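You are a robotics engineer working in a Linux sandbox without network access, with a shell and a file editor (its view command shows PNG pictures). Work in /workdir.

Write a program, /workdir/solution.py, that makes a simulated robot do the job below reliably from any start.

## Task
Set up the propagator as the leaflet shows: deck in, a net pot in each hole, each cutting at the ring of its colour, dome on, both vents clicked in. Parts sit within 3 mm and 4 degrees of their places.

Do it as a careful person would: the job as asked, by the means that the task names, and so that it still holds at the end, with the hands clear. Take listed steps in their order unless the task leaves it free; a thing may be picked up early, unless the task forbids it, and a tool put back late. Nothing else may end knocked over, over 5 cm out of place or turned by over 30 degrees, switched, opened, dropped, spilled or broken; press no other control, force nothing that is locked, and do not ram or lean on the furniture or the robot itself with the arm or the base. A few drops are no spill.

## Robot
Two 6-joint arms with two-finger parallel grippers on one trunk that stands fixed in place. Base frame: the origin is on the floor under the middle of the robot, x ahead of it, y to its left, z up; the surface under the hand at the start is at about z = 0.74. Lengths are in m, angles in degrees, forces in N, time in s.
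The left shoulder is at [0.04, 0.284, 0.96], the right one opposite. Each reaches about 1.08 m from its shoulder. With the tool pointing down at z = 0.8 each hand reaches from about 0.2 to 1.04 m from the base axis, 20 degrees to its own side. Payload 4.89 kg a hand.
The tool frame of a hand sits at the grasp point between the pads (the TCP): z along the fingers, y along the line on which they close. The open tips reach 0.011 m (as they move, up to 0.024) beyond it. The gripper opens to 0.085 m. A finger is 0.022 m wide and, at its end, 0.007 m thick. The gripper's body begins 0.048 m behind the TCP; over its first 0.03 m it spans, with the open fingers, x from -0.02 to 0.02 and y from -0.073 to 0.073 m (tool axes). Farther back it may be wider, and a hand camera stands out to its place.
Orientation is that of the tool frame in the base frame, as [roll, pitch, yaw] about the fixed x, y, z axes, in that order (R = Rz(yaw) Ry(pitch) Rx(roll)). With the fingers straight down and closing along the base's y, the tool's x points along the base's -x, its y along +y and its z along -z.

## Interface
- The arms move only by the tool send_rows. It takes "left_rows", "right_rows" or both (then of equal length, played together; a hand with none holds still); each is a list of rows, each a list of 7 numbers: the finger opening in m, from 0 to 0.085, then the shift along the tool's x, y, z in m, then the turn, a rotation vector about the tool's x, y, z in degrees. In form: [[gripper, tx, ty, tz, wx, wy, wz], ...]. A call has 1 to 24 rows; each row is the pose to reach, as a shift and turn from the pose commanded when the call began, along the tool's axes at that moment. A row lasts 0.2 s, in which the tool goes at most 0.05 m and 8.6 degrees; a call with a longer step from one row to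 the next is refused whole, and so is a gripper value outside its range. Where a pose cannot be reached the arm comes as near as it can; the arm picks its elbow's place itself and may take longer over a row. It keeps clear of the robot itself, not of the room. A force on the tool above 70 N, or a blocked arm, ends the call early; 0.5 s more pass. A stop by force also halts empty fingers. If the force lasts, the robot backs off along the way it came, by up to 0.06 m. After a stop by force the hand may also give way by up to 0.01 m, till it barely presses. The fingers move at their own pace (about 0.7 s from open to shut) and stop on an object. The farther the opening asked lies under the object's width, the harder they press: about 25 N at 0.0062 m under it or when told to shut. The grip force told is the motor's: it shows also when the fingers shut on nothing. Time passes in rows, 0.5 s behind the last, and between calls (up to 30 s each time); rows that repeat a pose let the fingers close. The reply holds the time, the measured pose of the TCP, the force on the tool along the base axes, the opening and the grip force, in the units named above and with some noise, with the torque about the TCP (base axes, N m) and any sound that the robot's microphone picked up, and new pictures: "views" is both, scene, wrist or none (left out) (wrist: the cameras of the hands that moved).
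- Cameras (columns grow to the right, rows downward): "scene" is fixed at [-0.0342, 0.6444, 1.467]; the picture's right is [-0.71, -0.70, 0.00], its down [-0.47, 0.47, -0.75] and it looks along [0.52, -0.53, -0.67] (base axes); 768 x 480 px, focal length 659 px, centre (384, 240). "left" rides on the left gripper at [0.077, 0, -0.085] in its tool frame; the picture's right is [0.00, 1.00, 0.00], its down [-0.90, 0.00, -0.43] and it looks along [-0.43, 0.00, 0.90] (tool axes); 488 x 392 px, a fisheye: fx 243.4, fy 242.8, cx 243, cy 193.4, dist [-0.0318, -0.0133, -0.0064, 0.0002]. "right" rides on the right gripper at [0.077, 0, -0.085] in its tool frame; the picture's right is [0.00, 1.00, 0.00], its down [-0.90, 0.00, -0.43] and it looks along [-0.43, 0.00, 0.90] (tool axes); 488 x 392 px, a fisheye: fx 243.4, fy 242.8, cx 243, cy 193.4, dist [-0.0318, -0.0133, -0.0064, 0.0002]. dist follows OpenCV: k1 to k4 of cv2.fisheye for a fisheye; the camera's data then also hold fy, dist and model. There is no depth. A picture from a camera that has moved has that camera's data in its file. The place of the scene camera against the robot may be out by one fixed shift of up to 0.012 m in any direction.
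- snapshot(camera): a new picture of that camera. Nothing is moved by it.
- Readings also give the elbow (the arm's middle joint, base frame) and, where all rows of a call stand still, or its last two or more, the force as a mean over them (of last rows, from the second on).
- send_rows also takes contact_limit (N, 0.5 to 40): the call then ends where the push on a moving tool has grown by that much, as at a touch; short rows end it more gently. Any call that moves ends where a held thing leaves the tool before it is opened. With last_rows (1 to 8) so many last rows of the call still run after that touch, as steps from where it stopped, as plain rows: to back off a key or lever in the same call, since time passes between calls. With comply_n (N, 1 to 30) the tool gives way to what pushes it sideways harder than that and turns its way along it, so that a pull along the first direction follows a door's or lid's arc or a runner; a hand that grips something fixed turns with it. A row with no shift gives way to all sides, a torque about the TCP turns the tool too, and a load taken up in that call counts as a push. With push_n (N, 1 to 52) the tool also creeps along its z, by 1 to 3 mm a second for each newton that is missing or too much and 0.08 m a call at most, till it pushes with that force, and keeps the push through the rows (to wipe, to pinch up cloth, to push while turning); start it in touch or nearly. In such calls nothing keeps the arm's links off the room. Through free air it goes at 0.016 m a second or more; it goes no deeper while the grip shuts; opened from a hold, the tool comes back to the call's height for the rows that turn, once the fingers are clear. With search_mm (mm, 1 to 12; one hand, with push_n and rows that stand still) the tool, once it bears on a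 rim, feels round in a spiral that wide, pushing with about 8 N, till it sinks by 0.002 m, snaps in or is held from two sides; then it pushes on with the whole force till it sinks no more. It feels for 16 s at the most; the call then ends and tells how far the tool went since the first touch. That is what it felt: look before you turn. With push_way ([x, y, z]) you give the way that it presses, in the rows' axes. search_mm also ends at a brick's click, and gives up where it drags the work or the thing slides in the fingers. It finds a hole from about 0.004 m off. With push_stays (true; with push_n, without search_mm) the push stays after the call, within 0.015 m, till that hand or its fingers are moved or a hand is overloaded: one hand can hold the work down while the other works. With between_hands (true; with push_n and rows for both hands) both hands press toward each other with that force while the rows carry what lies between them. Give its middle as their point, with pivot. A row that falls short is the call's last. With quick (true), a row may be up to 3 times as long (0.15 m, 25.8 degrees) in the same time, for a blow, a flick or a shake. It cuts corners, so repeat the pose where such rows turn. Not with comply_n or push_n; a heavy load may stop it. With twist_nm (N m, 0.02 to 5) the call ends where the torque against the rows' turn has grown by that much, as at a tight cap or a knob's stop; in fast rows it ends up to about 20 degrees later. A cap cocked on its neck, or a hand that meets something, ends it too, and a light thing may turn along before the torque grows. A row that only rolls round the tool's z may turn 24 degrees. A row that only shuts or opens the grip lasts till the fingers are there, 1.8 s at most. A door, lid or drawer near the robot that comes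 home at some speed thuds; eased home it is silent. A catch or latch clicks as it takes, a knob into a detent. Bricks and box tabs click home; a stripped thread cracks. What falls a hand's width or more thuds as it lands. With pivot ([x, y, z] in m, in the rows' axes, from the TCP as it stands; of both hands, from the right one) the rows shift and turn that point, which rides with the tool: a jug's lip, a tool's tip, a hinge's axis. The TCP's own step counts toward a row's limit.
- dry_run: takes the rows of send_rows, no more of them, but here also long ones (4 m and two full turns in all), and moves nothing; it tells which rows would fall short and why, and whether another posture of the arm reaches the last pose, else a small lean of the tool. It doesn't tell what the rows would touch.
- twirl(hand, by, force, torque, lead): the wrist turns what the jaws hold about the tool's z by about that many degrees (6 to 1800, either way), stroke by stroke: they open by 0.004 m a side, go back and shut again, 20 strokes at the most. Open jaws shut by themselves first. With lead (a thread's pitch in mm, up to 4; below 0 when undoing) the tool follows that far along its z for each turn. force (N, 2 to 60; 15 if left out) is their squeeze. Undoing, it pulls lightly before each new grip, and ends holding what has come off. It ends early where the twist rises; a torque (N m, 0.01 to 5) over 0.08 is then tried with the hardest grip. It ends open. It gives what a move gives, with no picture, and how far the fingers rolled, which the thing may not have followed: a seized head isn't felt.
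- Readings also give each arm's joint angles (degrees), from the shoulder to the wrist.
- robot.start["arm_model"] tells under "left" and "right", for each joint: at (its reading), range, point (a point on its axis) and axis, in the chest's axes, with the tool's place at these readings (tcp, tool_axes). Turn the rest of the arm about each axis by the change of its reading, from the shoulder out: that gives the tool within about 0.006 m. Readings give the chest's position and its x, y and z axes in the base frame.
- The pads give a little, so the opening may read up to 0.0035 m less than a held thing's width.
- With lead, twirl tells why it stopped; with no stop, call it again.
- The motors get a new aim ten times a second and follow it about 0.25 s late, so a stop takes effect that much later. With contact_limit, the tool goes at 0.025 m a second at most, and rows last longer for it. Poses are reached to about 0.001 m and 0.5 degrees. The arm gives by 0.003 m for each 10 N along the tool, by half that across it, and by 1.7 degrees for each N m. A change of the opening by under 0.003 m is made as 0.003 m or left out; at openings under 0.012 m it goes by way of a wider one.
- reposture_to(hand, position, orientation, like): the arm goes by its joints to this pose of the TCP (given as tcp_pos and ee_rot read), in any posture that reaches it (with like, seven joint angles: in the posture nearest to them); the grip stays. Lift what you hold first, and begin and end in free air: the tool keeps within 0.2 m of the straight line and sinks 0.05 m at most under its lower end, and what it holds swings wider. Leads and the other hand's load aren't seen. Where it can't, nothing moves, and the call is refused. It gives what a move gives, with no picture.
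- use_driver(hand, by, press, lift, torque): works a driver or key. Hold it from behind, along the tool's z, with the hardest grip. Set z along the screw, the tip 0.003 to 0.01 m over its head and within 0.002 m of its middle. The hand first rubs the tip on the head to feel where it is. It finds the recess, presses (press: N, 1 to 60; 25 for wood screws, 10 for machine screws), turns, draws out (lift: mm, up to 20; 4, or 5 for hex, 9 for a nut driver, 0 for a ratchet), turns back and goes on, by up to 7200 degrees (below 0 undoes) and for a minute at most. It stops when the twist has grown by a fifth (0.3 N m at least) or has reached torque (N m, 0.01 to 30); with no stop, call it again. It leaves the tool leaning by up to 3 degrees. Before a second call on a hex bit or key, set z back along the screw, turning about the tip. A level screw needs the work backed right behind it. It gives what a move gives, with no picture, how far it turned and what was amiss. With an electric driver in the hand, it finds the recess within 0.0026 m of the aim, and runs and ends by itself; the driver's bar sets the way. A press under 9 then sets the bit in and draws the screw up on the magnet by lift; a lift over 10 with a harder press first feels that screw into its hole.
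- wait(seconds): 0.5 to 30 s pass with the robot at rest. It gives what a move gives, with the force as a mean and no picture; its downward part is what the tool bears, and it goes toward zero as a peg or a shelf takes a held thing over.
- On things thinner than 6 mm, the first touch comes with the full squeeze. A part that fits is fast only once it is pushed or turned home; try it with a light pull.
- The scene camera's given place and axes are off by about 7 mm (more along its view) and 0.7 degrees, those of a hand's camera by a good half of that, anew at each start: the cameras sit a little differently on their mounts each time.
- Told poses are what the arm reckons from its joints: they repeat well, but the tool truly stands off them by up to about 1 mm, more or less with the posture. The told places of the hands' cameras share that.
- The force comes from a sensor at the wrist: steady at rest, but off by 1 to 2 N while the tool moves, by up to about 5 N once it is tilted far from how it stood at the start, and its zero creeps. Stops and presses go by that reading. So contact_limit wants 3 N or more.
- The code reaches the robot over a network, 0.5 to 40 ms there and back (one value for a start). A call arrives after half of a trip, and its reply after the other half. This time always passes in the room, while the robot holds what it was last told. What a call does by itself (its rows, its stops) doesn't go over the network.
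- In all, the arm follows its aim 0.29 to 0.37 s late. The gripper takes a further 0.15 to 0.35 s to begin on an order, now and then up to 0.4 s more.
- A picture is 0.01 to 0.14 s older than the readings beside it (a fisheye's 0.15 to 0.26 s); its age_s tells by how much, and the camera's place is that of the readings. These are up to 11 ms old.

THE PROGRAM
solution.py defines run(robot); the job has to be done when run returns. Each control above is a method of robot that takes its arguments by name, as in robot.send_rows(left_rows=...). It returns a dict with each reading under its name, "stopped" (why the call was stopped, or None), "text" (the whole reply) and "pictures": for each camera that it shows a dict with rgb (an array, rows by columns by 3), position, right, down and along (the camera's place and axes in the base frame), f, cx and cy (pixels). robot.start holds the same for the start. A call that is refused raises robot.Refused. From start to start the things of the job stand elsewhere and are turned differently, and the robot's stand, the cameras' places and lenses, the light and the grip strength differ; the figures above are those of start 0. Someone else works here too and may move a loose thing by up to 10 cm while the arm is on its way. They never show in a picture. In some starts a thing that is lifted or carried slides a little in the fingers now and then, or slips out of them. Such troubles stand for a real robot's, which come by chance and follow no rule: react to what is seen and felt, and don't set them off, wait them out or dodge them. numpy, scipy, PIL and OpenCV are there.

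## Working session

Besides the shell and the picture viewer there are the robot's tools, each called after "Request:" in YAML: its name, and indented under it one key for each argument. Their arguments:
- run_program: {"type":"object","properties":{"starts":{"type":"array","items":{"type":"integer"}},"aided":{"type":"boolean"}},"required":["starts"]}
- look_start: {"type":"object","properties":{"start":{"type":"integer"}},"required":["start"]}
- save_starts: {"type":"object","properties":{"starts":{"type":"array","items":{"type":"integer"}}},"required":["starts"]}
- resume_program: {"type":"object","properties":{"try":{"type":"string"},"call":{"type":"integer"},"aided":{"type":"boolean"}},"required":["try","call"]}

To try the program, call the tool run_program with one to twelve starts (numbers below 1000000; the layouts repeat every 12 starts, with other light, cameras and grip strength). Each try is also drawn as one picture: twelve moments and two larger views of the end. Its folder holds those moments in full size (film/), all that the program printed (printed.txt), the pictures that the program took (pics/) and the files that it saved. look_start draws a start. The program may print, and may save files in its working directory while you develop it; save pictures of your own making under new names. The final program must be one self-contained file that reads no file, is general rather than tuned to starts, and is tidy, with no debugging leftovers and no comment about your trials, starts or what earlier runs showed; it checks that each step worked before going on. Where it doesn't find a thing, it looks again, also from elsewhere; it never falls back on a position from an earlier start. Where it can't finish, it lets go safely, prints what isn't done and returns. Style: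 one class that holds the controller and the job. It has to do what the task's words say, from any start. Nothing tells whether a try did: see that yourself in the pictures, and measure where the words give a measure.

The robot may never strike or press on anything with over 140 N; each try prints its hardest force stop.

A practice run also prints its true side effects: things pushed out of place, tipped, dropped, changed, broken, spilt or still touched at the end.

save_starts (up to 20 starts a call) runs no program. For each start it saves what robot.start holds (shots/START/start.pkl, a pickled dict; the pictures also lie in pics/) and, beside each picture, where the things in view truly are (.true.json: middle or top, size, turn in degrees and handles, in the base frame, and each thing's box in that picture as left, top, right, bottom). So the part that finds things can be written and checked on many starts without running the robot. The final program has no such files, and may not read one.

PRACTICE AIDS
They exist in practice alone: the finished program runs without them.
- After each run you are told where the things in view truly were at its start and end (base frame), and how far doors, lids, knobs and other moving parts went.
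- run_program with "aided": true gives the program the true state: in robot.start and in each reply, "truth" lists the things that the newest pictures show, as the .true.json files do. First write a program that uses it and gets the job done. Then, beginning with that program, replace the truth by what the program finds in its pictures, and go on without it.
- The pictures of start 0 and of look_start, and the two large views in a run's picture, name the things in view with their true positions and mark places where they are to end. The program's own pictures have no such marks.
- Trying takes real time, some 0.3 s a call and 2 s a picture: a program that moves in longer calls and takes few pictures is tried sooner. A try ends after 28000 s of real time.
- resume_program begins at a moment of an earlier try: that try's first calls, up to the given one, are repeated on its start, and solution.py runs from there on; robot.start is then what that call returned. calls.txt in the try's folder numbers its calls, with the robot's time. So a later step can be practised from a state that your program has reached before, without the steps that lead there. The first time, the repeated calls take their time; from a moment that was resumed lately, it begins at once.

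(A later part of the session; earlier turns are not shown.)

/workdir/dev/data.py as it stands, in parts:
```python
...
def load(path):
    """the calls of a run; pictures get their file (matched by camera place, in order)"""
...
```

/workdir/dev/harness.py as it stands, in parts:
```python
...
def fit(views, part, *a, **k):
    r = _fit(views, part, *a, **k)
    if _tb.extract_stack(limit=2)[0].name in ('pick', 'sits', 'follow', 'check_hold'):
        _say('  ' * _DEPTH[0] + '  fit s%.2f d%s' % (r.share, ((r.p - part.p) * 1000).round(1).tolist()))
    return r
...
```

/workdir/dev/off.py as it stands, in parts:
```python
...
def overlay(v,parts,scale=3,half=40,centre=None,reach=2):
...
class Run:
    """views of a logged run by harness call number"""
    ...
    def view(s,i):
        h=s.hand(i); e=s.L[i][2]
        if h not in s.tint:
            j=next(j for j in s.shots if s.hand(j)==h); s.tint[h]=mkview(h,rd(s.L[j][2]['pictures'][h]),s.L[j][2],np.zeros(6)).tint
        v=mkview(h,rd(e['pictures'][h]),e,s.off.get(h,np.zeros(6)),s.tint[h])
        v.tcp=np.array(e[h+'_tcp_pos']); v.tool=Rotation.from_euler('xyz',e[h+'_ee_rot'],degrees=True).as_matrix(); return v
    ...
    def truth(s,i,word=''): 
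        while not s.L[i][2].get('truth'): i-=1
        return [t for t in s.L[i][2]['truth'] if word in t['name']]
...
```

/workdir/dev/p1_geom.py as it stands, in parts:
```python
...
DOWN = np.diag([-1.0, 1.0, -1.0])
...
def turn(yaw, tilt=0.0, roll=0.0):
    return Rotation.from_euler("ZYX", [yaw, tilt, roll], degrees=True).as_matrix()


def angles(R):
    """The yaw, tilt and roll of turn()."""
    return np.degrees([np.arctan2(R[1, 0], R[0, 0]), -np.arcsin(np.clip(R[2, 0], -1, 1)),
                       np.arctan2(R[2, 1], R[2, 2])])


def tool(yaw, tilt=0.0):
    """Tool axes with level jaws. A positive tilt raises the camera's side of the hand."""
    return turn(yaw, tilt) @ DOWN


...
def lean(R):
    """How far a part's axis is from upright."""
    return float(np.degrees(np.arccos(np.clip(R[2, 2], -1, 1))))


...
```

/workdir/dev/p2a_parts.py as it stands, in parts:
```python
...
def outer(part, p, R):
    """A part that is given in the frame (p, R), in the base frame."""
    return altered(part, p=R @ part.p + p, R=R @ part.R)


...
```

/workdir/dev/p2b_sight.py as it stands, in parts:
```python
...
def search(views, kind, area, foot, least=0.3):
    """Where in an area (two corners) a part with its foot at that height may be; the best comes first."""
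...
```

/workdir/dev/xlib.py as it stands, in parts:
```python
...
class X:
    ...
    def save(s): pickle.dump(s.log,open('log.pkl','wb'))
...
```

```bash
cd /workdir/dev; cat p2b_sight.py harness.py off.py job.py ed.py resume.py
```

```text
# ---------------------------------------------------------------- pictures

def new_view(picture):
    """A hand camera's picture, with the camera's told place."""
    u, _, vt = np.linalg.svd(np.array([picture["right"], picture["down"], picture["along"]], float).T)
    view = Record(told_p=np.array(picture["position"], float), told_R=u @ vt, lens=np.array(picture["dist"], float),
                  focus=np.array([picture["f"], picture["fy"]]), centre=np.array([picture["cx"], picture["cy"]]),
                  rgb=cv2.GaussianBlur(np.asarray(picture["rgb"], np.float32), (0, 0), 0.6), shows={})
    view.seen = np.zeros(view.rgb.shape[:2], np.float32)
    cv2.circle(view.seen, tuple(int(c) for c in view.centre), int(0.93 * picture["f"]), 1, -1)
    view.seen[:3] = view.seen[-3:] = 0
    return view


def mount(view, offset):
    """Sets the camera's true place from its offset (shift and turn) on the hand."""
    view.p, view.R = view.told_p + view.told_R @ offset[:3], view.told_R @ about(offset[3:])


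def project(view, points):
    local = (points - view.p) @ view.R
    off = np.hypot(local[..., 0], local[..., 1]) + 1e-12
    angle = np.minimum(np.arctan2(off, local[..., 2]), 1.3)
    square, k = angle * angle, view.lens
    bent = angle * (1 + square * (k[0] + square * (k[1] + square * (k[2] + square * k[3]))))
    return view.centre + view.focus * local[..., :2] * (bent / off)[..., None]


def sample(image, pixels):
    grid = pixels.astype(np.float32).reshape(-1, pixels.shape[-2], 2)
    return cv2.remap(image, grid, None, cv2.INTER_LINEAR).reshape(pixels.shape[:-1] + image.shape[2:])


def hide(view, points, margin=4):
    """Marks what a convex body covers as not seen."""
    hull = cv2.convexHull(project(view, points).astype(np.int32))
    cv2.fillConvexPoly(view.seen, hull, 0)
    cv2.polylines(view.seen, [hull], True, 0, 2 * margin)


def board_tint(view, points):
    """The colour of the board, which is the most common bright one at these points."""
    pixels = project(view, points)
    rgb = sample(view.rgb, pixels)[sample(view.seen, pixels) > 0.99]
    low, high = np.percentile(rgb.sum(1), [50, 85])
    tint = np.median(rgb[(rgb.sum(1) >= low) & (rgb.sum(1) <= high)], 0)
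    return tint / tint.mean()


def balance(view, tint):
    """Takes the camera's colour cast and exposure out of a picture."""
    rgb = view.rgb / tint
    light = rgb.mean(2)
    plain = (view.seen > 0) & (np.ptp(rgb, axis=2) < 0.12 * light)
    view.rgb = rgb / np.percentile(light[plain if plain.sum() > 2000 else view.seen > 0], 80)


def hues(rgb):
    light = rgb.mean(-1)
    return light, (rgb[..., 0] - rgb[..., 1]) / (light + 0.1), (rgb[..., 1] - rgb[..., 2]) / (light + 0.1)


def shows(view, colour):
    if colour not in view.shows:
        view.shows[colour] = COLOURS[colour](*hues(view.rgb)).astype(np.float32)
    return view.shows[colour]


def shown(views, colour, points, least=1):
    """How well each point shows a colour, as a mean over the views that see it."""
    total = count = 0
    for view in views:
        pixels = project(view, points)
        seen = sample(view.seen, pixels)
        total, count = total + seen * sample(shows(view, colour), pixels), count + seen
    return total / np.maximum(count, least)


def brightness(views, points):
    """The usual brightness at some points, where they are seen."""
    spots = [(view, project(view, points)) for view in views]
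    return np.median([1.0, *(light for view, at in spots for light in sample(view.rgb, at).mean(1)[sample(view.seen, at) > 0.99])])


def search(views, kind, area, foot, least=0.3):
    """Where in an area (two corners) a part with its foot at that height may be; the best comes first."""
    shape, cell = SHAPES[kind], 0.002
    xs, ys = (np.arange(low, high, cell) for low, high in zip(*area))
    grid = np.stack([*np.meshgrid(xs, ys, indexing="ij"), np.full((len(xs), len(ys)), foot + shape.middle)], -1)
    maps = {colour: shown(views, colour, grid, min(len(views), 2)) for colour in {mark[0] for mark in shape.marks}}
    half = int(max(np.linalg.norm(points[:, :2], axis=1).max() for _, points, _ in shape.marks) / cell) + 2
    yaws, scores = np.arange(0, shape.period, 6), []
    for yaw in yaws:
        kernels = {colour: np.zeros((2 * half + 1,) * 2, np.float32) for colour in maps}
        for colour, points, weight in shape.marks:
            cells = np.round(points @ turn(yaw).T / cell).astype(int) + half
            np.add.at(kernels[colour], (cells[:, 0], cells[:, 1]), weight / len(points))
        scores.append(sum(cv2.filter2D(maps[c], -1, kernels[c], borderType=cv2.BORDER_CONSTANT) for c in maps))
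    best, yaw = cv2.GaussianBlur(np.max(scores, 0), (0, 0), 1), yaws[np.argmax(scores, 0)]
    peaks = np.argwhere((best > least) & (best == cv2.dilate(best, np.ones((19, 19), np.uint8))))
    found = [Record(kind=kind, p=np.array([xs[i], ys[j], foot]), R=turn(yaw[i, j]), score=best[i, j]) for i, j in peaks]
    return sorted(found, key=lambda part: -part.score)[:16]


# ---------------------------------------------------------------- fitting outlines

def outline(corners, eye):
    """Points round the outline of a convex body as seen from a place, in order."""
    ahead = unit(corners.mean(0) - eye)
    side = unit(np.cross(ahead, np.eye(3)[np.argmin(np.abs(ahead))]))
    local = (corners - eye) @ np.array([side, np.cross(ahead, side), ahead]).T
    order = cv2.convexHull((1000 * local[:, :2] / local[:, 2:]).astype(np.float32), returnPoints=False).ravel()
    return dense(corners[order], max(0.0025, np.ptp(corners, axis=0).max() / 40))


def edges(view, part, reach):
    """Points of a part's outline, their normals in the picture, and how far along them (pixels) the edge is."""
    eye = (view.p - part.p) @ part.R
    loops = [(colour, outline(corners, eye)) for colour, corners in SHAPES[part.kind].pieces]
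    flat = [project(view, placed(part, points)) for _, points in loops]
    steps, rows = np.arange(-reach - 2, reach + 2.1, 0.5), []
    for (colour, points), pixels in zip(loops, flat):
        along = unit(np.roll(pixels, -1, 0) - np.roll(pixels, 1, 0))
        normals = along[:, ::-1] * [1, -1]
        lines = pixels[:, None] + normals[:, None] * steps[:, None]
        rgb = sum(sample(view.rgb, lines + shift * along[:, None]) for shift in (-1, 0, 1)) / 3
        inside = COLOURS[colour](*hues(rgb))
        contrast = np.linalg.norm(rgb[:, 6:-2] ** 2 - rgb[:, 2:-6] ** 2, axis=2)
        fall = ramp(inside[:, :-8] - inside[:, 8:], 0.05, 0.5) * sample(view.seen, lines[:, 4:-4])
        usable = sample(view.seen, pixels[:, None] + normals[:, None] * [[-3], [3]]).min(1) > 0.99
        usable &= points[:, 2] >= getattr(part, "sunk", -1)
        if colour == "clear":                                           # only where the wall is seen from inside
            outward = (points[:, :2] / points[:, :2].max(0)) ** 15
            usable &= (unit(outward) * (eye - points)[:, :2]).sum(1) < -0.07 * (eye - points)[:, 2]
        if part.kind == "pot":                                          # flange and body hide each other's edges
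            other = flat[pixels is flat[0]].astype(np.float32)
            usable &= [cv2.pointPolygonTest(other, point, False) < 0 for point in (pixels + 1.5 * normals).tolist()]
        if part.kind == "cutting":                                      # leaves hide the plug, and a stand its foot
            leaf = sample(shows(view, "leaf"), lines)
            fall *= 1 - leaf[:, 8:]
            usable &= leaf[:, len(steps) // 2 - 4:len(steps) // 2 + 3].max(1) < 0.5
            usable &= (colour == "brown") if lean(part.R) > 30 else (points[:, 2] > 0.008)
        strength = np.cbrt(contrast) * fall * np.exp(-0.5 * (steps[4:-4] / (1.5 * reach)) ** 2)
        each, best = np.arange(len(points)), strength.argmax(1)
        near = np.clip(best[:, None] + np.arange(-2, 3), 1, contrast.shape[1] - 2)
        top = near[each, contrast[each[:, None], near].argmax(1)]
        a, b, c = (contrast[each, top + shift] for shift in (-1, 0, 1))
        offsets = steps[4:-4][top] + 0.5 * np.clip(0.5 * (a - c) / np.minimum(a - 2 * b + c, -1e-6), -1, 1)
        offsets[(strength[each, best] < 0.07) | (b < 0.015)] = np.nan
        rows.append(np.c_[points, normals, offsets][usable])
    rows = np.vstack(rows)
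    return rows[:, :3], rows[:, 3:5], rows[:, 5]


def fit(views, part, shift=0.01, swing=10.0, axes=np.eye(3), reaches=(7, 5, 3, 2, 2), offset=None):
    """The part, moved so that its outline lies on the edges in the views.

    shift and swing tell how far it may be off, along and about the axes. Where the camera's offset
    is given, that is fitted too. The result's share is how much of the outline was found.
    """
    part = altered(part)
    middle = SHAPES[part.kind].middle * UP
    spread = np.r_[np.ones(3) * shift, np.radians(np.ones(3) * swing), 0.4,
                   [1e-7] * 6 if offset is None else [0.006] * 3 + [0.01] * 3]
    total = np.zeros(13)                    # pose, the edges' bias in pixels, and the camera's offset
    for reach in reaches:
        rows, misses = [], []
        for view in views:
            points, normals, offsets = edges(view, part, reach)
            points = placed(part, points)
            moved = project(view, points + 1e-5 * np.eye(4, 3)[:, None])
            slopes = ((moved[:3] - moved[3]) * normals).sum(2).T / 1e-5
            rows.append(np.c_[slopes @ axes, np.cross(points - placed(part, middle), slopes) @ axes, np.ones(len(points)),
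                              -slopes @ view.R, -np.cross(points - view.p, slopes) @ view.R])
            misses.append(offsets - total[6])
        J, miss = np.vstack(rows) * spread, np.concatenate(misses)
        J, wanted, step = J[~np.isnan(miss)], miss[~np.isnan(miss)], np.zeros(13)
        for scale in (1.0, 0.6, 0.35, 0.3):
            weight = 1.5 / (1 + ((wanted - J @ step) / (scale * reach)) ** 2) ** 2
            step = np.linalg.solve(J.T @ (J * weight[:, None]) + np.eye(13), J.T @ (weight * wanted) - total / spread)
        part.share = (np.abs(wanted - J @ step) < 1.0).sum() / max(len(miss), 20)
        step *= spread
        total += step
        centre = placed(part, middle) + axes @ step[:3]
        part.R = about(axes @ step[3:6]) @ part.R
        part.p = centre - part.R @ middle
        if offset is not None:
            offset += step[7:]
            for view in views:
                mount(view, offset)
    return part


def spin_leaves(views, part):
    """Turns a cutting about its stem to where its leaves are seen, and names their colour."""
    turns = np.array([part.R @ turn(yaw) for yaw in range(0, 360, 10)])
    window = np.indices((160, 160)).T - 80.0
    leafy, seen, yellow, masks = [], [], [], np.zeros((len(turns), len(views), 160, 160), np.uint8)
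    for index, view in enumerate(views):
        centre, zoom = project(view, placed(part, 0.082 * UP)), 0.15 / np.linalg.norm(view.p - placed(part, 0.082 * UP))
        pixels = centre + zoom * window
        seen.append(sample(view.seen, pixels))
        leafy.append(sample(shows(view, "leaf"), pixels) * seen[-1])
        yellow.append(hues(sample(view.rgb, pixels))[2])
        for mask, R in zip(masks[:, index], turns):
            for blade in (project(view, BLADES @ R.T + part.p) - centre) / zoom + 80.5:
                cv2.fillConvexPoly(mask, cv2.convexHull(blade.astype(np.int32)), 1)
    covered, area = (np.array([np.sum(maps, where=mask > 0) for mask in masks]) for maps in (np.array(leafy), np.array(seen)))
    scores = covered - 0.4 * area
    best = np.argmax(scores + 0.5 * (np.roll(scores, 1) + np.roll(scores, -1)))
    part.R, part.leafy = turns[best], covered[best] / max(area[best], 1)
    yellow = np.r_[np.array(yellow)[(masks[best] > 0) & (np.array(leafy) > 0.5)], 0.0]
    part.yellow = np.percentile(yellow, 85)
    part.colour = "purple" if np.median(yellow) < -0.05 else "lime" if part.yellow > 0.48 else "marbled"
    return part


def facing(views, point, count=6):
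    """The nearest views that see a point."""
    seeing = [view for view in views if sample(view.seen, project(view, point[None]))[0] > 0.99]
    return sorted(seeing, key=lambda view: np.linalg.norm(view.p - point))[:count]


def petals(views, part):
    """How plainly a vent's top shows its six slots."""
    ring = circle(0.0095, 0.016, count=36)
    lights = [sample(view.rgb, project(view, placed(part, ring))).mean(1) for view in views]
    return float(np.mean([abs(np.fft.fft(light)[6]) / light.sum() for light in lights]))


def identify(views, guess):
    """The pose of a small part that search() found, whether it stands or lies; None if it is not such a part."""
    shape = SHAPES[guess.kind]
    middle = shape.middle * UP
    views = facing(views, placed(guess, middle))
    if len(views) < 2:
        return None
    cube = placed(guess, middle) + (np.indices((13, 13, 13)).reshape(3, -1).T - [6, 6, 7]) * 0.004
    centre = np.average(cube, 0, shown(views, shape.pieces[0][0], cube, 2) ** 6 + 1e-9)
    poses = [np.eye(3)] + [turn(yaw, 84) for yaw in range(0, 360, 30)] + [DOWN]
    trials = [Record(kind=guess.kind, colour=None, p=centre - R @ middle, R=R) for R in poses]
    if guess.kind == "cutting":
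        trials[1:] = sorted(trials[1:-1], key=lambda part: -shown(views, "leaf", placed(part, LEAVES)).mean())[:3]
    fits = []
    for part in trials:
        part = fit(views, part, swing=2.0 if part.kind == "vent" and lean(part.R) % 180 == 0 else 12.0)
        part.score = part.share
        if part.kind == "cutting":
            part.score *= ramp(spin_leaves(views, part).leafy, 0.1, 0.5)
        if part.kind == "vent":
            part.score *= 0.8 + 0.6 * ramp(petals(views[:2], part), 0.015, 0.035) * (lean(part.R) < 20)
        fits.append(part)
        if part.score > 0.8:
            break
    part = max(fits, key=lambda part: part.score)
    return part if part.score > 0.5 else None


# ==== DEV HARNESS ====
import pickle as _pk, time as _tm, traceback as _tb
_LOG = None
def _say(*a):
    print(*a, file=_LOG, flush=True)
class _Proxy:
    def __init__(s, r):
        s._r = r; s.start = r.start; s.Refused = r.Refused; s.n = 0; s.truth = r.start.get('truth') or []; s.t = 0
        s.f = open('log.pkl', 'wb'); s._log('start', {}, r.start)
    def _log(s, name, kw, d):
        if s.f is None: return
        e = {k: v for k, v in d.items() if k not in ('pictures', 'text') and (k != 'truth' or d.get('pictures'))}
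        e['pictures'] = {c: {k: v for k, v in p.items() if k != 'rgb'} for c, p in d.get('pictures', {}).items()}
        _pk.dump((name, kw, e), s.f); s.f.flush()
    def __getattr__(s, name):
        fn = getattr(s._r, name)
        def call(**kw):
            d = fn(**kw); s.n += 1; s._log(name, kw, d); s.t = d.get('time_s', s.t)
            if d.get('truth'): s.truth = d['truth']
            h = 'left' if 'left_rows' in kw else 'right'
            if d.get('stopped'): _say('      [%d] STOPPED %s' % (s.n, d['stopped'][14:75]), np.round(d[h + '_tcp_pos'], 4), np.round(d[h + '_wrist_force'], 1))
            if d.get('heard'): _say('      [%d] heard %s' % (s.n, d['heard']), np.round(d[h + '_tcp_pos'], 4), np.round(d[h + '_wrist_force'], 1))
            return d
        return call
_MID = {'pot': .0195, 'cutting': .052, 'vent': .0095, 'deck': .0135, 'dome': .06, 'base': .0285}
def _fmt(x, c=None):
    if isinstance(x, Record) and hasattr(x, 'kind'):
        s = '<%s %s y%.1f l%.1f' % (getattr(x, 'colour', None) or x.kind, (x.p * 1000).round(1).tolist(), angles(x.R)[0], lean(x.R))
        if hasattr(x, 'share'): s += ' s%.2f' % x.share
        T = [t for t in (c.robot.truth if c else []) if x.kind in t['name']]
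        if T:
            m = placed(x, _MID[x.kind] * UP); t = min(T, key=lambda t: np.linalg.norm(m - t['centre']))
            if np.linalg.norm(m - t['centre']) < .04: s += ' err%s t%d' % (((m - t['centre']) * 1000).round(1).tolist(), t['tilt'])
        return s + '>'
    if isinstance(x, Record): return 'view'
    if isinstance(x, np.ndarray): return str((x * 1000).round(1).tolist()) if x.ndim == 1 else 'R%s' % angles(x @ DOWN).round(1).tolist()
    if isinstance(x, (list, tuple)): return '[' + ' '.join(_fmt(y, c) for y in x[:3]) + (' ..%d' % len(x) if len(x) > 3 else '') + ']'
    if isinstance(x, float): return '%.4g' % x
    return str(x)
_DEPTH = [0]; _C = [None]
def _wrap(name, after=None):
    fn = getattr(Propagator, name)
    def w(self, *a, **k):
        ind = '  ' * _DEPTH[0]; _DEPTH[0] += 1
        if name in ('fill', 'put_in_base', 'right', 'recover', 'begin', 'pick'): _say(ind + '[%d %.0fs] > %s %s %s' % (self.robot.n, self.robot.t, self.hand, name, ' '.join(_fmt(x, self) for x in a)))
        try: r = fn(self, *a, **k)
        except Trouble as e:
            _say(ind + '[%d] !! %s: %s' % (self.robot.n, name, e)); raise
        finally: _DEPTH[0] -= 1
        if name not in ('fill', 'put_in_base', 'right', 'recover', 'begin'):
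            _say(ind + '[%d] %s(%s) = %s %s' % (self.robot.n, name, ' '.join(_fmt(x) for x in a if isinstance(x, (str, int))), _fmt(r, self), after(self) if after else ''))
        return r
    setattr(Propagator, name, w)
def _held(c): return 'held %s w%.1f -> %s' % (_fmt(c.held), c.width() * 1000, _fmt(outer(c.held, *c.pose()), c))
for _n, _a in dict(fill=None, put_in_base=None, right=None, recover=None, begin=None, check=None, search_top=lambda c: ' '.join(_fmt(p, c) for p in c.loose), review=lambda c: str(sorted(c.seated)), put_back=None, pick=_held, check_hold=_held, follow=None, locate=None, sits=None, way_in=None, release=None, inspect=lambda c: _fmt(c.loose[-1:], c), ease_in=None,
                   click=lambda c: _fmt(c.pose()[0]), lower=lambda c: _fmt(c.pose()[0]) + ' f%s t%s' % (np.round(c.reading[c.hand + '_wrist_force'], 1).tolist(), np.round(c.reading[c.hand + '_torque'], 2).tolist()),
                   calibrate=lambda c: 'off %s board %.4f' % (_fmt(c.offset[c.hand]), c.board),
                   survey=lambda c: ''.join('\n        ' + _fmt(p, c) + ' %.2f' % p.score for p in c.loose + [c.big[k] for k in ('dome',) if k in c.big])).items():
    if hasattr(Propagator, _n): _wrap(_n, _a)
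_fit = fit
def fit(views, part, *a, **k):
    r = _fit(views, part, *a, **k)
    if _tb.extract_stack(limit=2)[0].name in ('pick', 'sits', 'follow', 'check_hold'):
        _say('  ' * _DEPTH[0] + '  fit s%.2f d%s' % (r.share, ((r.p - part.p) * 1000).round(1).tolist()))
    return r
def run(robot):
    global _LOG
    _LOG = open('dbg.txt', 'w'); t0 = _tm.time()
    c = _C[0] = Propagator(_Proxy(robot))
    if 'PRESET' in globals(): PRESET(c)
    try: c.run()
    except Exception:
        _say(_tb.format_exc()); print(_tb.format_exc()[-700:])
    _say('END calls %d sim %.0f s real %.0f s' % (c.robot.n, c.robot.t, _tm.time() - t0))
"""offline loader: execs the parts"""
import pickle, sys, time
from data import *
exec(''.join(open('/workdir/dev/'+f).read() for f in ('p1_geom.py','p2a_parts.py','p2b_sight.py')))
np.set_printoptions(linewidth=220,suppress=True)
GRID=np.stack([*np.meshgrid(np.linspace(.42,.66,25),np.linspace(-.4,.4,80)),np.full((80,25),.745)],-1)
def mkview(hand,pic,e,off,tint=None):
    v=new_view(pic); mount(v,off)
    p=np.array(e[hand+'_tcp_pos']); R=Rotation.from_euler('xyz',e[hand+'_ee_rot'],degrees=True).as_matrix()
    for box in hand_corners(e[hand+'_gripper_width'])[:16]: hide(v,box@R.T+p)
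    v.tint=board_tint(v,GRID) if tint is None else tint
    balance(v,v.tint); v.raw=pic['rgb']; return v
def overlay(v,parts,scale=3,half=40,centre=None,reach=2):
    c=project(v,placed(parts[0],SHAPES[parts[0].kind].middle*UP)) if centre is None else np.array(centre,float)
    M=np.array([[scale,0,scale*(half-c[0])],[0,scale,scale*(half-c[1])]])
    im=cv2.warpAffine(np.clip(v.rgb*200*(0.6+0.4*v.seen[...,None]),0,255).astype(np.uint8),M,(int(2*half*scale),)*2,flags=cv2.INTER_CUBIC)
    def dot(u,col):
        u=M[:,:2]@u+M[:,2]; cv2.circle(im,(int(u[0]*16),int(u[1]*16)),14,col,-1,cv2.LINE_AA,4)
    for part in parts:
        P,n,o=edges(v,part,reach); uv=project(v,placed(part,P))
        for u,a,b in zip(uv,n,o): dot(u,(0,255,0) if abs(b)<0.9 else (255,0,0))
        if part.kind=='cutting':
            for u in project(v,placed(part,LEAVES)): dot(u,(0,200,255))
    return im
def nomview(hand,pic,off,width=.085,tint=None):
    C=np.array([pic['right'],pic['down'],pic['along']]).T; N=np.array([[0,1,0],[-.9,0,-.433],[-.433,0,.9]]).T
    u,_,vt=np.linalg.svd(C@N.T); R=u@vt; p=np.array(pic['position'])-R@[.077,0,-.085]
    e={hand+'_tcp_pos':p,hand+'_ee_rot':Rotation.from_matrix(R).as_euler('xyz',degrees=True),hand+'_gripper_width':width}
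    return mkview(hand,rd(pic),e,off,tint)
import re
class Run:
    """views of a logged run by harness call number"""
    def __init__(s,name):
        s.L=load(name); s.dir=glob.glob('/workdir/runs/'+name+'*')[0]; s.off={}; s.tint={}
        for m in re.finditer(r'\[(\d+)\] calibrate\(\).* off \[(.*)\] board (\S+)',open(s.dir+'/dbg.txt').read()):
            n=int(m[1]); h=list(s.L[n][2]['pictures'])[0]; s.off[h]=np.array(eval(m[2]))/1000; s.board=float(m[3])
        s.shots=[i for i,(n,k,e) in enumerate(s.L) if n=='send_rows' and e.get('pictures')]
    def hand(s,i): return list(s.L[i][2]['pictures'])[0]
    def view(s,i):
        h=s.hand(i); e=s.L[i][2]
        if h not in s.tint:
            j=next(j for j in s.shots if s.hand(j)==h); s.tint[h]=mkview(h,rd(s.L[j][2]['pictures'][h]),s.L[j][2],np.zeros(6)).tint
        v=mkview(h,rd(e['pictures'][h]),e,s.off.get(h,np.zeros(6)),s.tint[h])
        v.tcp=np.array(e[h+'_tcp_pos']); v.tool=Rotation.from_euler('xyz',e[h+'_ee_rot'],degrees=True).as_matrix(); return v
    def views(s,a,b): return [s.view(i) for i in s.shots if a<=i<=b]
    def truth(s,i,word=''): 
        while not s.L[i][2].get('truth'): i-=1
        return [t for t in s.L[i][2]['truth'] if word in t['name']]
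def img(v): return np.clip(v.rgb*200,0,255)
from off import *
exec(open('/workdir/dev/p3_job.py').read())
class Fake:
    Refused=RuntimeError
    def __init__(s,st): s.start=st
def mk(r,hand):
    c=Propagator(Fake(r.L[0][2])); c.hand=hand; c.board=r.board; return c
def sub(f,a,b):
    s=open(f).read(); assert s.count(a)==1,(f,a,s.count(a)); open(f,'w').write(s.replace(a,b))
def between(f,a,b,new):
    s=open(f).read(); assert s.count(a)==1,(f,a,s.count(a)); i=s.index(a); j=s.index(b,i); open(f,'w').write(s[:i]+new+s[j:])

def PRESET(c):
    import pickle
    r = c.robot
    st = dict(r.start)
    st['pictures'] = {h: r.snapshot(camera=h)['pictures'][h] for h in SIDES}
    print('arm_model' in st, list(st)[:30])
    st.setdefault('arm_model', ARM)
    r.start = st
    begin = c.begin
    def b():
        begin(); c.locate('deck')
        if c.in_base('deck'):
            c.assembled.add('deck'); c.review()
    c.begin = b
ARM = {'left': {'at': [0.19, 14.06, 0.0, 88.71, 102.69, 90.02, 0.16], 'range': [[-170.0, 170.0], [-95.0, 112.0], [0.0, 0.0], [2.0, 164.0], [-66.0, 273.0], [-170.0, 170.0], [-175.0, 175.0]], 'point': [[0.06, 0.42, 0.0], [0.0595, 0.282, 0.0], [0.0595, 0.282, 0.0], [0.1632, 0.4126, 0.4123], [0.5455, 0.4114, 0.3256], [0.5451, 0.2844, 0.3256], [0.645, 0.284, 0.2255]], 'axis': [[0.0, 0.0, -1.0], [0.0034, 1.0, 0.0], [0.0, 0.0, 0.0], [0.0034, 1.0, 0.0], [-0.0034, -1.0, 0.0], [1.0, -0.0034, -0.0014], [0.0014, -0.0003, 1.0]], 'slides': [False, False, False, False, False, False, False], 'tcp': [0.6448, 0.2841, 0.0834], 'tool_axes': [[-1.0, 0.0006, 0.0014], [0.0006, 1.0, 0.0003], [-0.0014, 0.0003, -1.0]]}, 'right': {'at': [-5.7, 12.65, 0.0, 93.4, 106.06, 90.0, -5.74], 'range': [[-170.0, 170.0], [-95.0, 112.0], [0.0, 0.0], [2.0, 164.0], [-66.0, 273.0], [-170.0, 170.0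], [-175.0, 175.0]], 'point': [[0.06, -0.42, 0.0], [0.0737, -0.2827, 0.0], [0.0737, -0.2827, 0.0], [0.1533, -0.4223, 0.4147], [0.5282, -0.4597, 0.3063], [0.5408, -0.3333, 0.3063], [0.6403, -0.3433, 0.2064]], 'axis': [[0.0, 0.0, 1.0], [0.0993, 0.9951, 0.0], [0.0, 0.0, 0.0], [0.0993, 0.9951, 0.0], [-0.0993, -0.9951, 0.0], [-0.9951, 0.0993, -0.0003], [0.0003, 0.0, -1.0]], 'slides': [False, False, False, False, False, False, False], 'tcp': [0.6404, -0.3433, 0.0643], 'tool_axes': [[-1.0, -0.0007, -0.0003], [-0.0007, 1.0, 0.0], [0.0003, 0.0, -1.0]]}}
```

```bash
cd /workdir/runs; ls | tail -30; for s in 25 27 30; do echo == $s; grep -n -B3 -A3 '!!' 014_start$s*/dbg.txt | cut -c1-220 | head -14; done; echo; sed -n '/put_in_base dome/,$p' 014_start26*/dbg.txt | cut -c1-230 | head -70
```

```text
002_start6
003_start0
004_start0
005_start0
006_start0
007_start0
008_start0
009_start0
010_start12
010_start13
010_start14
010_start15
010_start16
010_start17
010_start18
010_start19
010_start20
010_start21
010_start22
010_start23
011_start4
012_start4
013_start4
014_start24
014_start25
014_start26
014_start27
014_start29
014_start30
== 25
97-      fit s0.96 d[0.2, -0.0, 0.0]
98-  [135] sits(pot 2) = True 
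99-[135 251s] > left fill pot 3
100:[135] !! fill: the pot can't be taken
101-[135 251s] > left recover 
102-[138 254s] > left fill pot 3
103-  [150] survey(left) = None 
--
126-        <pot [324.2, 326.8, 749.3] y-8.3 l0.0 s0.84 err[1.2, 0.8, 0.8] t0> 0.84
127-        <pot [482.5, 495.3, 749.3] y7.8 l0.0 s0.94 err[2.5, 0.3, 0.8] t0> 0.94
128-        <dome [565.5, 318.1, 749.6] y33.4 l0.1 s0.55 err[0.5, -0.0, 0.6] t0> 0.50
129:[164] !! fill: the pot can't be taken
130-[164 297s] > left recover 
131-[166 299s] > left fill pot 3
== 27
258-      fit s0.95 d[-0.5, -0.4, -0.1]
259-  [321] sits(cutting 4) = True 
260-[321 578s] > right fill cutting 5
261:[321] !! fill: the cutting can't be taken
262-[321 578s] > right recover 
263-[324 581s] > right fill cutting 5
264-  [336] survey(right) = None 
--
271-        <vent [328.1, 9.0, 748.9] y-0.0 l0.0 s0.81> 1.13
272-        <purple [333.0, -334.7, 748.9] y176.8 l0.0 s0.89 err[-0.0, 1.3, -0.1] t0> 0.89
273-        <dome [573.7, 223.7, 749.2] y63.4 l0.1 s0.93 err[-1.4, 0.7, 0.2] t0> 0.85
274:[350] !! fill: the cutting can't be taken
275-[350 621s] > right recover 
276-[352 623s] > right fill cutting 5
== 30
114-      fit s1.00 d[-0.2, -0.6, -0.0]
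115-  [152] sits(pot 3) = True 
116-[152 273s] > left fill pot 4
117:[152] !! fill: the pot can't be taken
118-[152 273s] > left recover 
119-[155 276s] > left fill pot 4
120-  [167] survey(left) = None 
--
143-        <pot [356.5, 396.4, 749.6] y-0.6 l0.0 s0.94 err[0.5, -0.6, 1.1] t0> 0.94
144-        <pot [551.3, 606.6, 757.6] y107.6 l87.7 s0.54> 0.54
145-        <dome [568.1, 252.3, 752.8] y12.2 l0.1 s0.92 err[-1.9, -3.7, 3.8] t0> 0.50
146:[181] !! fill: the pot can't be taken
147-[181 316s] > left recover 
148-[183 318s] > left fill pot 4

[361 648s] > right put_in_base dome
  [366] locate(dome) = <dome [641.1, 285.2, 749.7] y33.3 l0.0 s0.99 err[0.1, 1.2, 0.7] t0> 
    [370] locate(deck) = <deck [641.0, 40.8, 791.7] y89.7 l0.0 s0.78 err[-0.0, 0.8, 1.2] t0> 
        fit s0.97 d[-0.6, 1.3, 0.2]
    [376] sits(cutting 0) = True 
        fit s0.96 d[-0.6, 0.4, -0.1]
    [376] sits(cutting 1) = True 
        fit s0.89 d[-0.0, -0.2, 0.1]
    [376] sits(cutting 2) = True 
        fit s0.65 d[-1.0, 0.0, 1.2]
    [376] sits(cutting 3) = True 
        fit s0.86 d[-0.2, 0.1, 0.7]
    [376] sits(cutting 4) = True 
        fit s0.85 d[-1.4, -1.2, 0.5]
    [376] sits(cutting 5) = True 
  [376] review() = [view view view] [('cutting', 0), ('cutting', 1), ('cutting', 2), ('cutting', 3), ('cutting', 4), ('cutting', 5), ('pot', 0), ('pot', 1), ('pot', 2), ('pot', 3), ('pot', 4), ('pot', 5)]
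  [380] locate(base) = <base [640.7, 41.2, 749.7] y89.7 l0.0 s0.91 err[0.7, 1.2, 1.2] t0> 
  [380 684s] > left pick <dome [641.1, 285.2, 749.7] y33.3 l0.0 s0.99 err[0.1, 1.2, 0.7] t0> 33.34 -0.001265
      fit s0.93 d[0.2, 0.1, -0.1]
    [386] lower() = True [641.3, 285.6, 876.5] f[-0.7, 1.0, 0.4] t[-0.11, -0.1, 0.0]
  [388] pick() = None held <dome [0.3, -0.0, 127.0] y180.0 l180.0 s0.93> w13.9 -> <dome [641.0, 285.1, 780.2] y33.8 l0.1 s0.93 err[0.9, 0.1, 0.2] t0>
      fit s0.80 d[0.5, 5.5, -1.8]
  [391] check_hold() = view held <dome [-5.2, -0.4, 128.8] y180.0 l177.9 s0.80> w13.9 -> <dome [640.9, 46.7, 881.9] y89.5 l2.3 s0.80 err[0.9, 4.2, -1.1] t0>
      fit s0.96 d[0.1, 0.3, -0.0]
  [391] follow(base) = True 
      [394] STOPPED  7 (left hand): the force on the tool changed by as much as w [0.6402 0.0408 0.9305] [-1.   0.7 -1.1]
    [394] lower() = False [640.2, 40.8, 930.5] f[-1.0, 0.7, -1.1] t[-0.1, -0.06, 0.02]
      [398] STOPPED  6 (left hand): the force on the tool changed by as much as w [0.6398 0.0406 0.9285] [-0.5  0.4  0. ]
    [398] lower() = True [639.8, 40.6, 928.5] f[-0.5, 0.4, 0.0] t[-0.05, -0.05, -0.03]
  [398] ease_in() = True 
  [400] release() = <dome [640.5, 39.3, 799.6] y90.1 l0.8 s0.80 err[1.4, 5.1, -1.4] t3> 
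  [404] locate(dome) = <dome [640.4, 38.4, 800.9] y90.0 l0.7 s0.84 err[0.9, 3.9, -0.1] t3> 
[404] !! put_in_base: the dome does not sit in the base
[404 724s] > left recover 
[406 726s] > left put_in_base dome
  [418] survey(left) = None 
        <vent [488.1, 54.2, 749.7] y-0.1 l0.0 s0.85 err[0.1, 1.2, 1.2] t0> 1.20
        <vent [422.6, 83.9, 749.7] y0.0 l0.0 s0.75> 1.04
        <dome [640.5, 37.0, 800.2] y89.8 l0.9 s0.98 err[0.9, 2.7, -0.8] t3> 0.50
  [423] locate(dome) = <dome [640.8, 38.6, 800.7] y90.0 l0.7 s0.93 err[1.1, 3.8, -0.3] t3> 
  [423 754s] > left pick <dome [640.8, 38.6, 800.7] y90.0 l0.7 s0.93 err[1.1, 3.8, -0.3] t3> 89.99 0.2703
      fit s0.98 d[0.2, 0.0, -0.1]
    [428] lower() = True [639.3, 39.7, 927.6] f[-0.7, 0.6, 0.2] t[-0.06, -0.07, 0.02]
  [430] pick() = None held <dome [1.0, -0.0, 126.9] y180.0 l179.7 s0.98> w13.9 -> <dome [640.0, 38.4, 830.4] y90.0 l0.4 s0.98 err[0.7, 3.7, -0.6] t3>
      fit s0.73 d[0.3, 4.6, -2.2]
  [433] check_hold() = view held <dome [-3.6, -0.2, 129.1] y179.8 l178.6 s0.73> w13.9 -> <dome [641.6, 46.6, 881.6] y89.7 l1.8 s0.73 err[0.7, 6.7, -2.4] t3>
      fit s0.97 d[-0.1, -0.9, -0.0]
  [433] follow(base) = True 
      [436] STOPPED  9 (left hand): the force on the tool changed by as much as w [0.6402 0.04   0.9291] [-1.   1.   0.7]
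    [436] lower() = True [640.2, 40.0, 929.1] f[-1.0, 1.0, 0.7] t[0.1, -0.22, 0.04]
  [436] ease_in() = True 
  [438] release() = <dome [640.6, 40.9, 799.9] y89.7 l0.2 s0.73 err[0.6, 5.7, -1.1] t3> 
  [442] locate(dome) = <dome [641.5, 38.4, 801.1] y90.2 l0.4 s0.86 err[1.0, 3.4, 0.1] t3> 
[442] !! put_in_base: the dome does not sit in the base
[442 789s] > left recover 
[444 790s] > left put_in_base dome
  [456] survey(left) = None 
        <vent [488.0, 54.3, 749.7] y0.0 l0.0 s0.78 err[0.0, 1.3, 1.2] t0> 1.08
        <vent [422.5, 84.0, 749.7] y-0.0 l0.0 s0.71> 0.99
        <dome [641.5, 38.0, 800.9] y89.2 l0.7 s1.00 err[0.7, 3.2, -0.1] t3> 0.50
  [461] locate(dome) = <dome [641.5, 37.7, 800.9] y90.3 l0.7 s0.88 err[1.0, 3.1, -0.1] t3> 
  [461 818s] > left pick <dome [641.5, 37.7, 800.9] y90.3 l0.7 s0.88 err[1.0, 3.1, -0.1] t3> -89.72 -0.4456
      fit s1.00 d[-0.2, -0.7, -0.1]
    [466] lower() = True [639.8, 38.2, 929.1] f[-0.5, 0.0, -0.4] t[0.01, -0.05, -0.01]
  [468] pick() = None held <dome [-0.5, -0.0, 128.3] y0.0 l179.9 s1.00> w13.9 -> <dome [638.8, 36.4, 829.9] y89.6 l0.6 s1.00 err[-0.8, 2.9, -0.1] t3>
      fit s0.78 d[-0.7, 6.1, -0.1]
  [472] check_hold() = view held <dome [-6.7, 0.7, 128.3] y0.1 l177.5 s0.78> w13.9 -> <dome [641.0, 46.9, 884.2] y-90.4 l2.3 s0.78 err[-0.1, 1.5, -0.8] t2>
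      fit s0.73 d[-0.1, 0.1, -0.0]
  [472] follow(base) = True 
      [475] STOPPED  5 (left hand): the force on the tool changed by as much as w [0.6421 0.0395 0.9339] [ 0.2  0.1 -0.7]
```

```bash
cd /workdir/dev; export OMP_NUM_THREADS=1 OPENBLAS_NUM_THREADS=1; cat > v1.py <<'E'
from job import *
from PIL import Image
r=Run('014_start26')
ims=[]
for i in (391,433):
    v=r.view(i); t=r.truth(i,'dome')[0]; print(t, v.tcp, angles(v.tool@DOWN))
    held=Record(kind='dome',p=np.array([0.0003,0,.127]),R=DOWN@turn(180*0),sunk=-1)
    before=outer(held,v.tcp,v.tool)
    part=fit([v],before,(0.002,0.0007,0.003),(0.05,4,0.2),axes=v.tool,reaches=(9,7,5,3,2,2))
    print(before.p,part.p,lean(part.R),part.share)
    ims+= [overlay(v,[before],scale=2,half=150,centre=(243,215)),overlay(v,[part],scale=2,half=150,centre=(243,215))]
Image.fromarray(np.vstack([np.hstack(ims[:2]),np.hstack(ims[2:])])).save('/tmp/a.png')
E
timeout 300 python v1.py
```

```text
{'name': 'clear propagator dome', 'centre': [0.64, 0.04, 0.943], 'size': [0.196, 0.136, 0.12], 'yaw': 89.0, 'tilt': 0, 'foot_top_z': [0.882, 1.004]} [0.6404 0.041  1.0107] [89.5 -0.2  0. ]
[0.64040125 0.04114331 0.88369973] [0.64085339 0.04669624 0.88187659] 2.3344868163357413 0.8048780487804879
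{'name': 'clear propagator dome', 'centre': [0.641, 0.038, 0.944], 'size': [0.196, 0.136, 0.12], 'yaw': 89.0, 'tilt': 3, 'foot_top_z': [0.88, 1.009]} [0.6414 0.0421 1.0107] [89.5 -0.4  0. ]
[0.64140512 0.04268661 0.883701  ] [0.64162693 0.04659431 0.88152201] 1.7472959658412484 0.728
```

View /tmp/a.png

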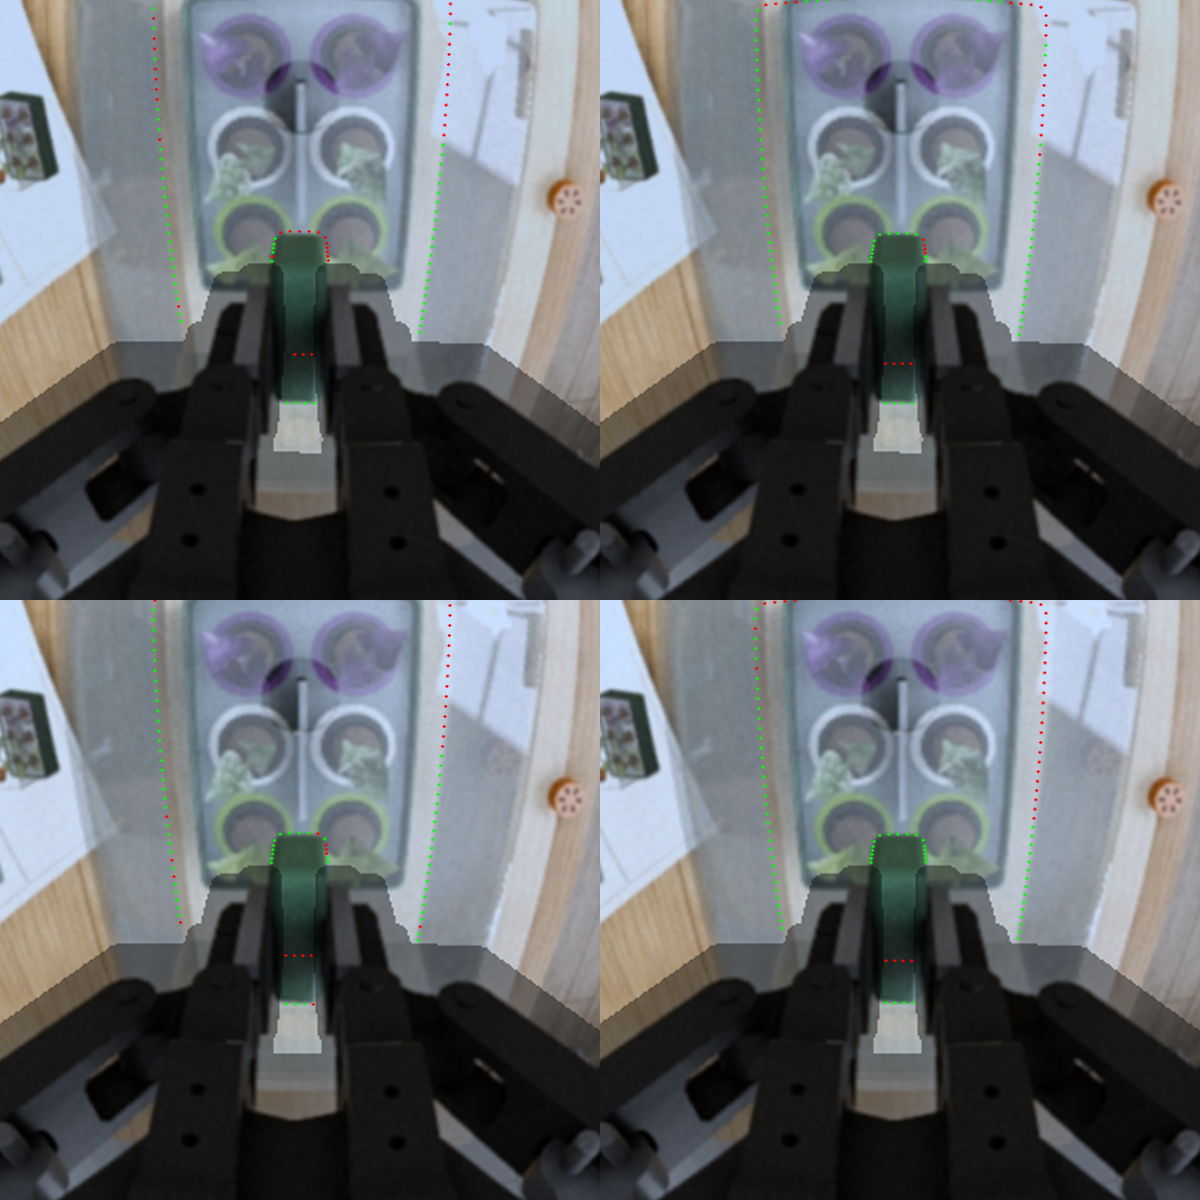

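```bash
cd /workdir/dev; export OMP_NUM_THREADS=1 OPENBLAS_NUM_THREADS=1; grep -h -A1 -B1 'check_hold() = view held <dome' ../runs/01[1-4]*/dbg.txt | grep -v follow | cut -c1-200 | grep -v '^--'; cat > v1.py <<'E'
from job import *
from PIL import Image
ims=[]
for n,i in (('014_start26',391),('014_start26',433),('014_start24',None),('014_start29',None)):
    r=Run(n)
    if i is None: i=int(re.search(r'\[(\d+)\] check_hold\(\) = view held <dome',open(r.dir+'/dbg.txt').read())[1])
    v=r.view(i)
    ims.append(cv2.resize(np.clip(v.rgb[20:150,120:370]*230-30,0,255).astype(np.uint8),None,fx=2.4,fy=2.4,interpolation=cv2.INTER_CUBIC))
Image.fromarray(np.vstack([np.hstack(ims[:2]),np.hstack(ims[2:])])).save('/tmp/a.png')
E
timeout 300 python v1.py
```

```text
      fit s0.90 d[-1.8, 2.2, 0.1]
  [285] check_hold() = view held <dome [-2.7, 1.3, 126.9] y-179.0 l178.9 s0.90> w14.1 -> <dome [587.6, -7.0, 882.8] y88.2 l1.1 s0.90 err[-1.2, 1.8, -1.2] t1>
      fit s0.58 d[-0.3, 0.1, -0.0]
      fit s1.00 d[-1.8, 1.9, 0.1]
  [337] check_hold() = view held <dome [0.2, -0.3, 126.9] y-178.6 l179.3 s1.00> w14.1 -> <dome [587.9, -7.9, 883.2] y88.1 l0.4 s1.00 err[-1.2, 1.6, -1.8] t1>
      fit s0.56 d[-0.4, -0.3, -0.0]
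      fit s0.80 d[-1.6, 2.7, 0.2]
  [389] check_hold() = view held <dome [-3.3, 0.9, 127.6] y-178.6 l178.6 s0.80> w14.1 -> <dome [588.7, -6.9, 884.0] y88.4 l0.9 s0.80 err[-1.2, 1.1, -1.0] t0>
      fit s0.51 d[-0.6, -0.0, -0.0]
      fit s0.90 d[-2.0, 2.4, 1.5]
  [441] check_hold() = view held <dome [-2.8, -0.6, 126.1] y-178.3 l178.4 s0.90> w14.1 -> <dome [587.2, -7.4, 884.5] y88.0 l1.0 s0.90 err[-1.4, 2.6, -2.6] t1>
      fit s0.51 d[-0.3, 0.0, 0.0]
      fit s0.95 d[-1.9, 0.4, 1.1]
  [534] check_hold() = view held <dome [-0.0, -0.4, 125.8] y-178.7 l179.2 s0.95> w14.1 -> <dome [587.4, -9.4, 884.5] y88.6 l0.2 s0.95 err[-1.5, 1.4, -1.5] t1>
      fit s0.58 d[-0.4, -0.2, 0.0]
      fit s0.75 d[-1.3, -3.4, -5.1]
  [586] check_hold() = view held <dome [2.5, -1.8, 132.6] y-178.7 l178.0 s0.75> w14.1 -> <dome [587.8, -12.8, 879.8] y88.5 l1.5 s0.75 err[-0.4, -0.3, -0.2] t1>
      fit s0.46 d[-0.5, 0.0, -0.0]
      fit s0.79 d[-1.9, 1.4, -0.9]
  [95] check_hold() = view held <dome [-1.3, 1.9, 127.6] y180.0 l179.8 s0.79> w14.1 -> <dome [586.1, -8.9, 882.8] y89.7 l0.3 s0.79 err[-2.9, 0.4, -0.2] t0>
      fit s0.99 d[-0.6, -0.1, -0.0]
      fit s0.71 d[-0.3, 4.9, -1.8]
  [348] check_hold() = view held <dome [-5.4, 0.3, 129.1] y-180.0 l177.7 s0.71> w13.9 -> <dome [590.6, 45.3, 880.2] y90.2 l2.1 s0.71 err[-0.6, 3.1, -1.8] t0>
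      fit s0.86 d[-0.5, 0.2, -0.0]
      fit s0.80 d[0.5, 5.5, -1.8]
  [391] check_hold() = view held <dome [-5.2, -0.4, 128.8] y180.0 l177.9 s0.80> w13.9 -> <dome [640.9, 46.7, 881.9] y89.5 l2.3 s0.80 err[0.9, 4.2, -1.1] t0>
      fit s0.96 d[0.1, 0.3, -0.0]
      fit s0.73 d[0.3, 4.6, -2.2]
  [433] check_hold() = view held <dome [-3.6, -0.2, 129.1] y179.8 l178.6 s0.73> w13.9 -> <dome [641.6, 46.6, 881.6] y89.7 l1.8 s0.73 err[0.7, 6.7, -2.4] t3>
      fit s0.97 d[-0.1, -0.9, -0.0]
      fit s0.78 d[-0.7, 6.1, -0.1]
  [472] check_hold() = view held <dome [-6.7, 0.7, 128.3] y0.1 l177.5 s0.78> w13.9 -> <dome [641.0, 46.9, 884.2] y-90.4 l2.3 s0.78 err[-0.1, 1.5, -0.8] t2>
      fit s0.73 d[-0.1, 0.1, -0.0]
      fit s0.86 d[-0.5, 1.4, -1.0]
  [358] check_hold() = view held <dome [2.6, -0.4, 128.6] y179.9 l179.2 s0.86> w14.0 -> <dome [631.2, -50.1, 882.0] y-84.7 l0.4 s0.86 err[-0.6, 0.5, -1.0] t0>
      fit s0.98 d[-0.0, -0.6, -0.0]
```

View /tmp/a.png

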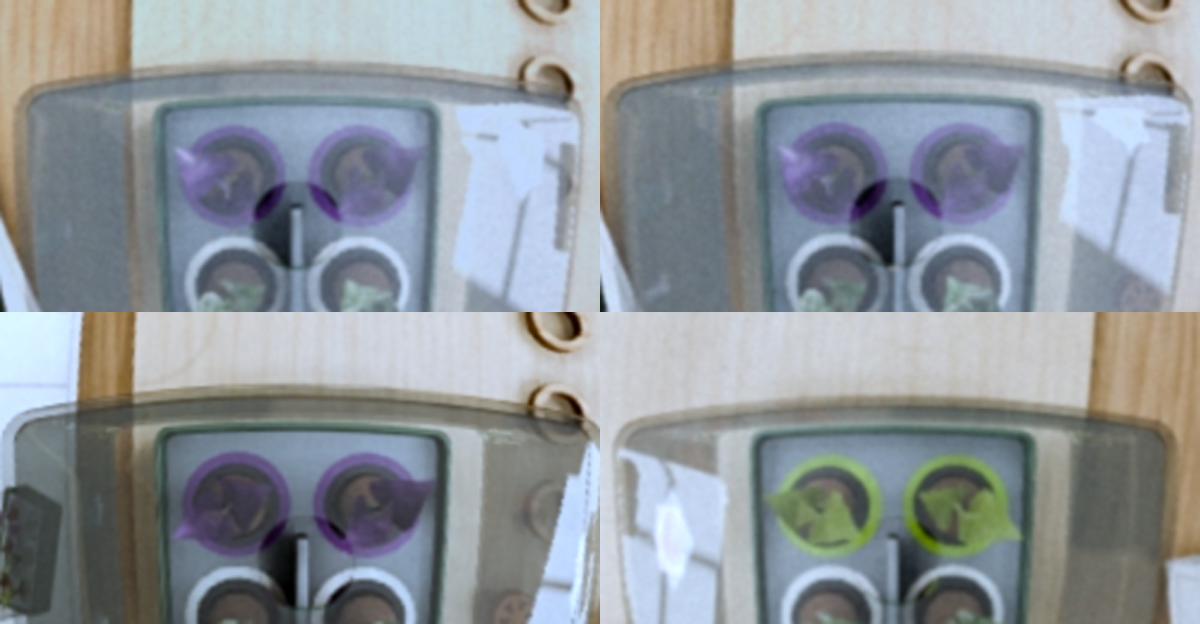

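```bash
cd /workdir/dev; export OMP_NUM_THREADS=1 OPENBLAS_NUM_THREADS=1; cat > moved.py <<'E'
import sys,glob,os,numpy as np
from data import load
# things whose true place changes while no hand has been near them
for d in sorted(sum([glob.glob('/workdir/runs/'+a+'*') for a in sys.argv[1:]],[])):
    if not os.path.exists(d+'/log.pkl'): continue
    L=load(os.path.basename(d)); last={}; out=[]
    for i,(n,k,e) in enumerate(L):
        for name in last:
            for h in ('left','right'):
                if h+'_tcp_pos' in e and np.linalg.norm(np.array(e[h+'_tcp_pos'])-last[name][0])<(.09 if 'dome' in name else .05) and 'base' not in name: last[name][2]=True
        names=[t['name'] for t in e.get('truth') or []]
        for t in e.get('truth') or []:
            if names.count(t['name'])>1: continue
            c=np.array(t['centre'])
            if t['name'] in last and not last[t['name']][2] and np.linalg.norm(c-last[t['name']][0])>.006:
                out.append('   %s [%d->%d] %s -> %s'%(t['name'],last[t['name']][1],i,last[t['name']][0],c))
            near=any(h+'_tcp_pos' in e and np.linalg.norm(np.array(e[h+'_tcp_pos'])-c)<.09 for h in ('left','right'))
            last[t['name']]=[c,i,near and 'base' not in t['name']]
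    print(os.path.basename(d),len(L),len(last)); print('\n'.join(out[:5])) if out else None
print(list(last))
E
timeout 500 python moved.py 010 011 014
```

```text
010_start12 20 4
010_start13 20 4
010_start14 20 4
010_start15 20 4
010_start16 20 4
010_start17 20 4
010_start18 20 4
010_start19 20 4
010_start20 20 4
010_start21 20 4
010_start22 20 4
010_start23 20 4
014_start24 402 4
014_start25 392 4
014_start26 543 4
014_start27 578 4
014_start29 412 4
014_start30 409 4
['green propagator base', 'grey cell deck', 'clear propagator dome', 'orange air vent']
```

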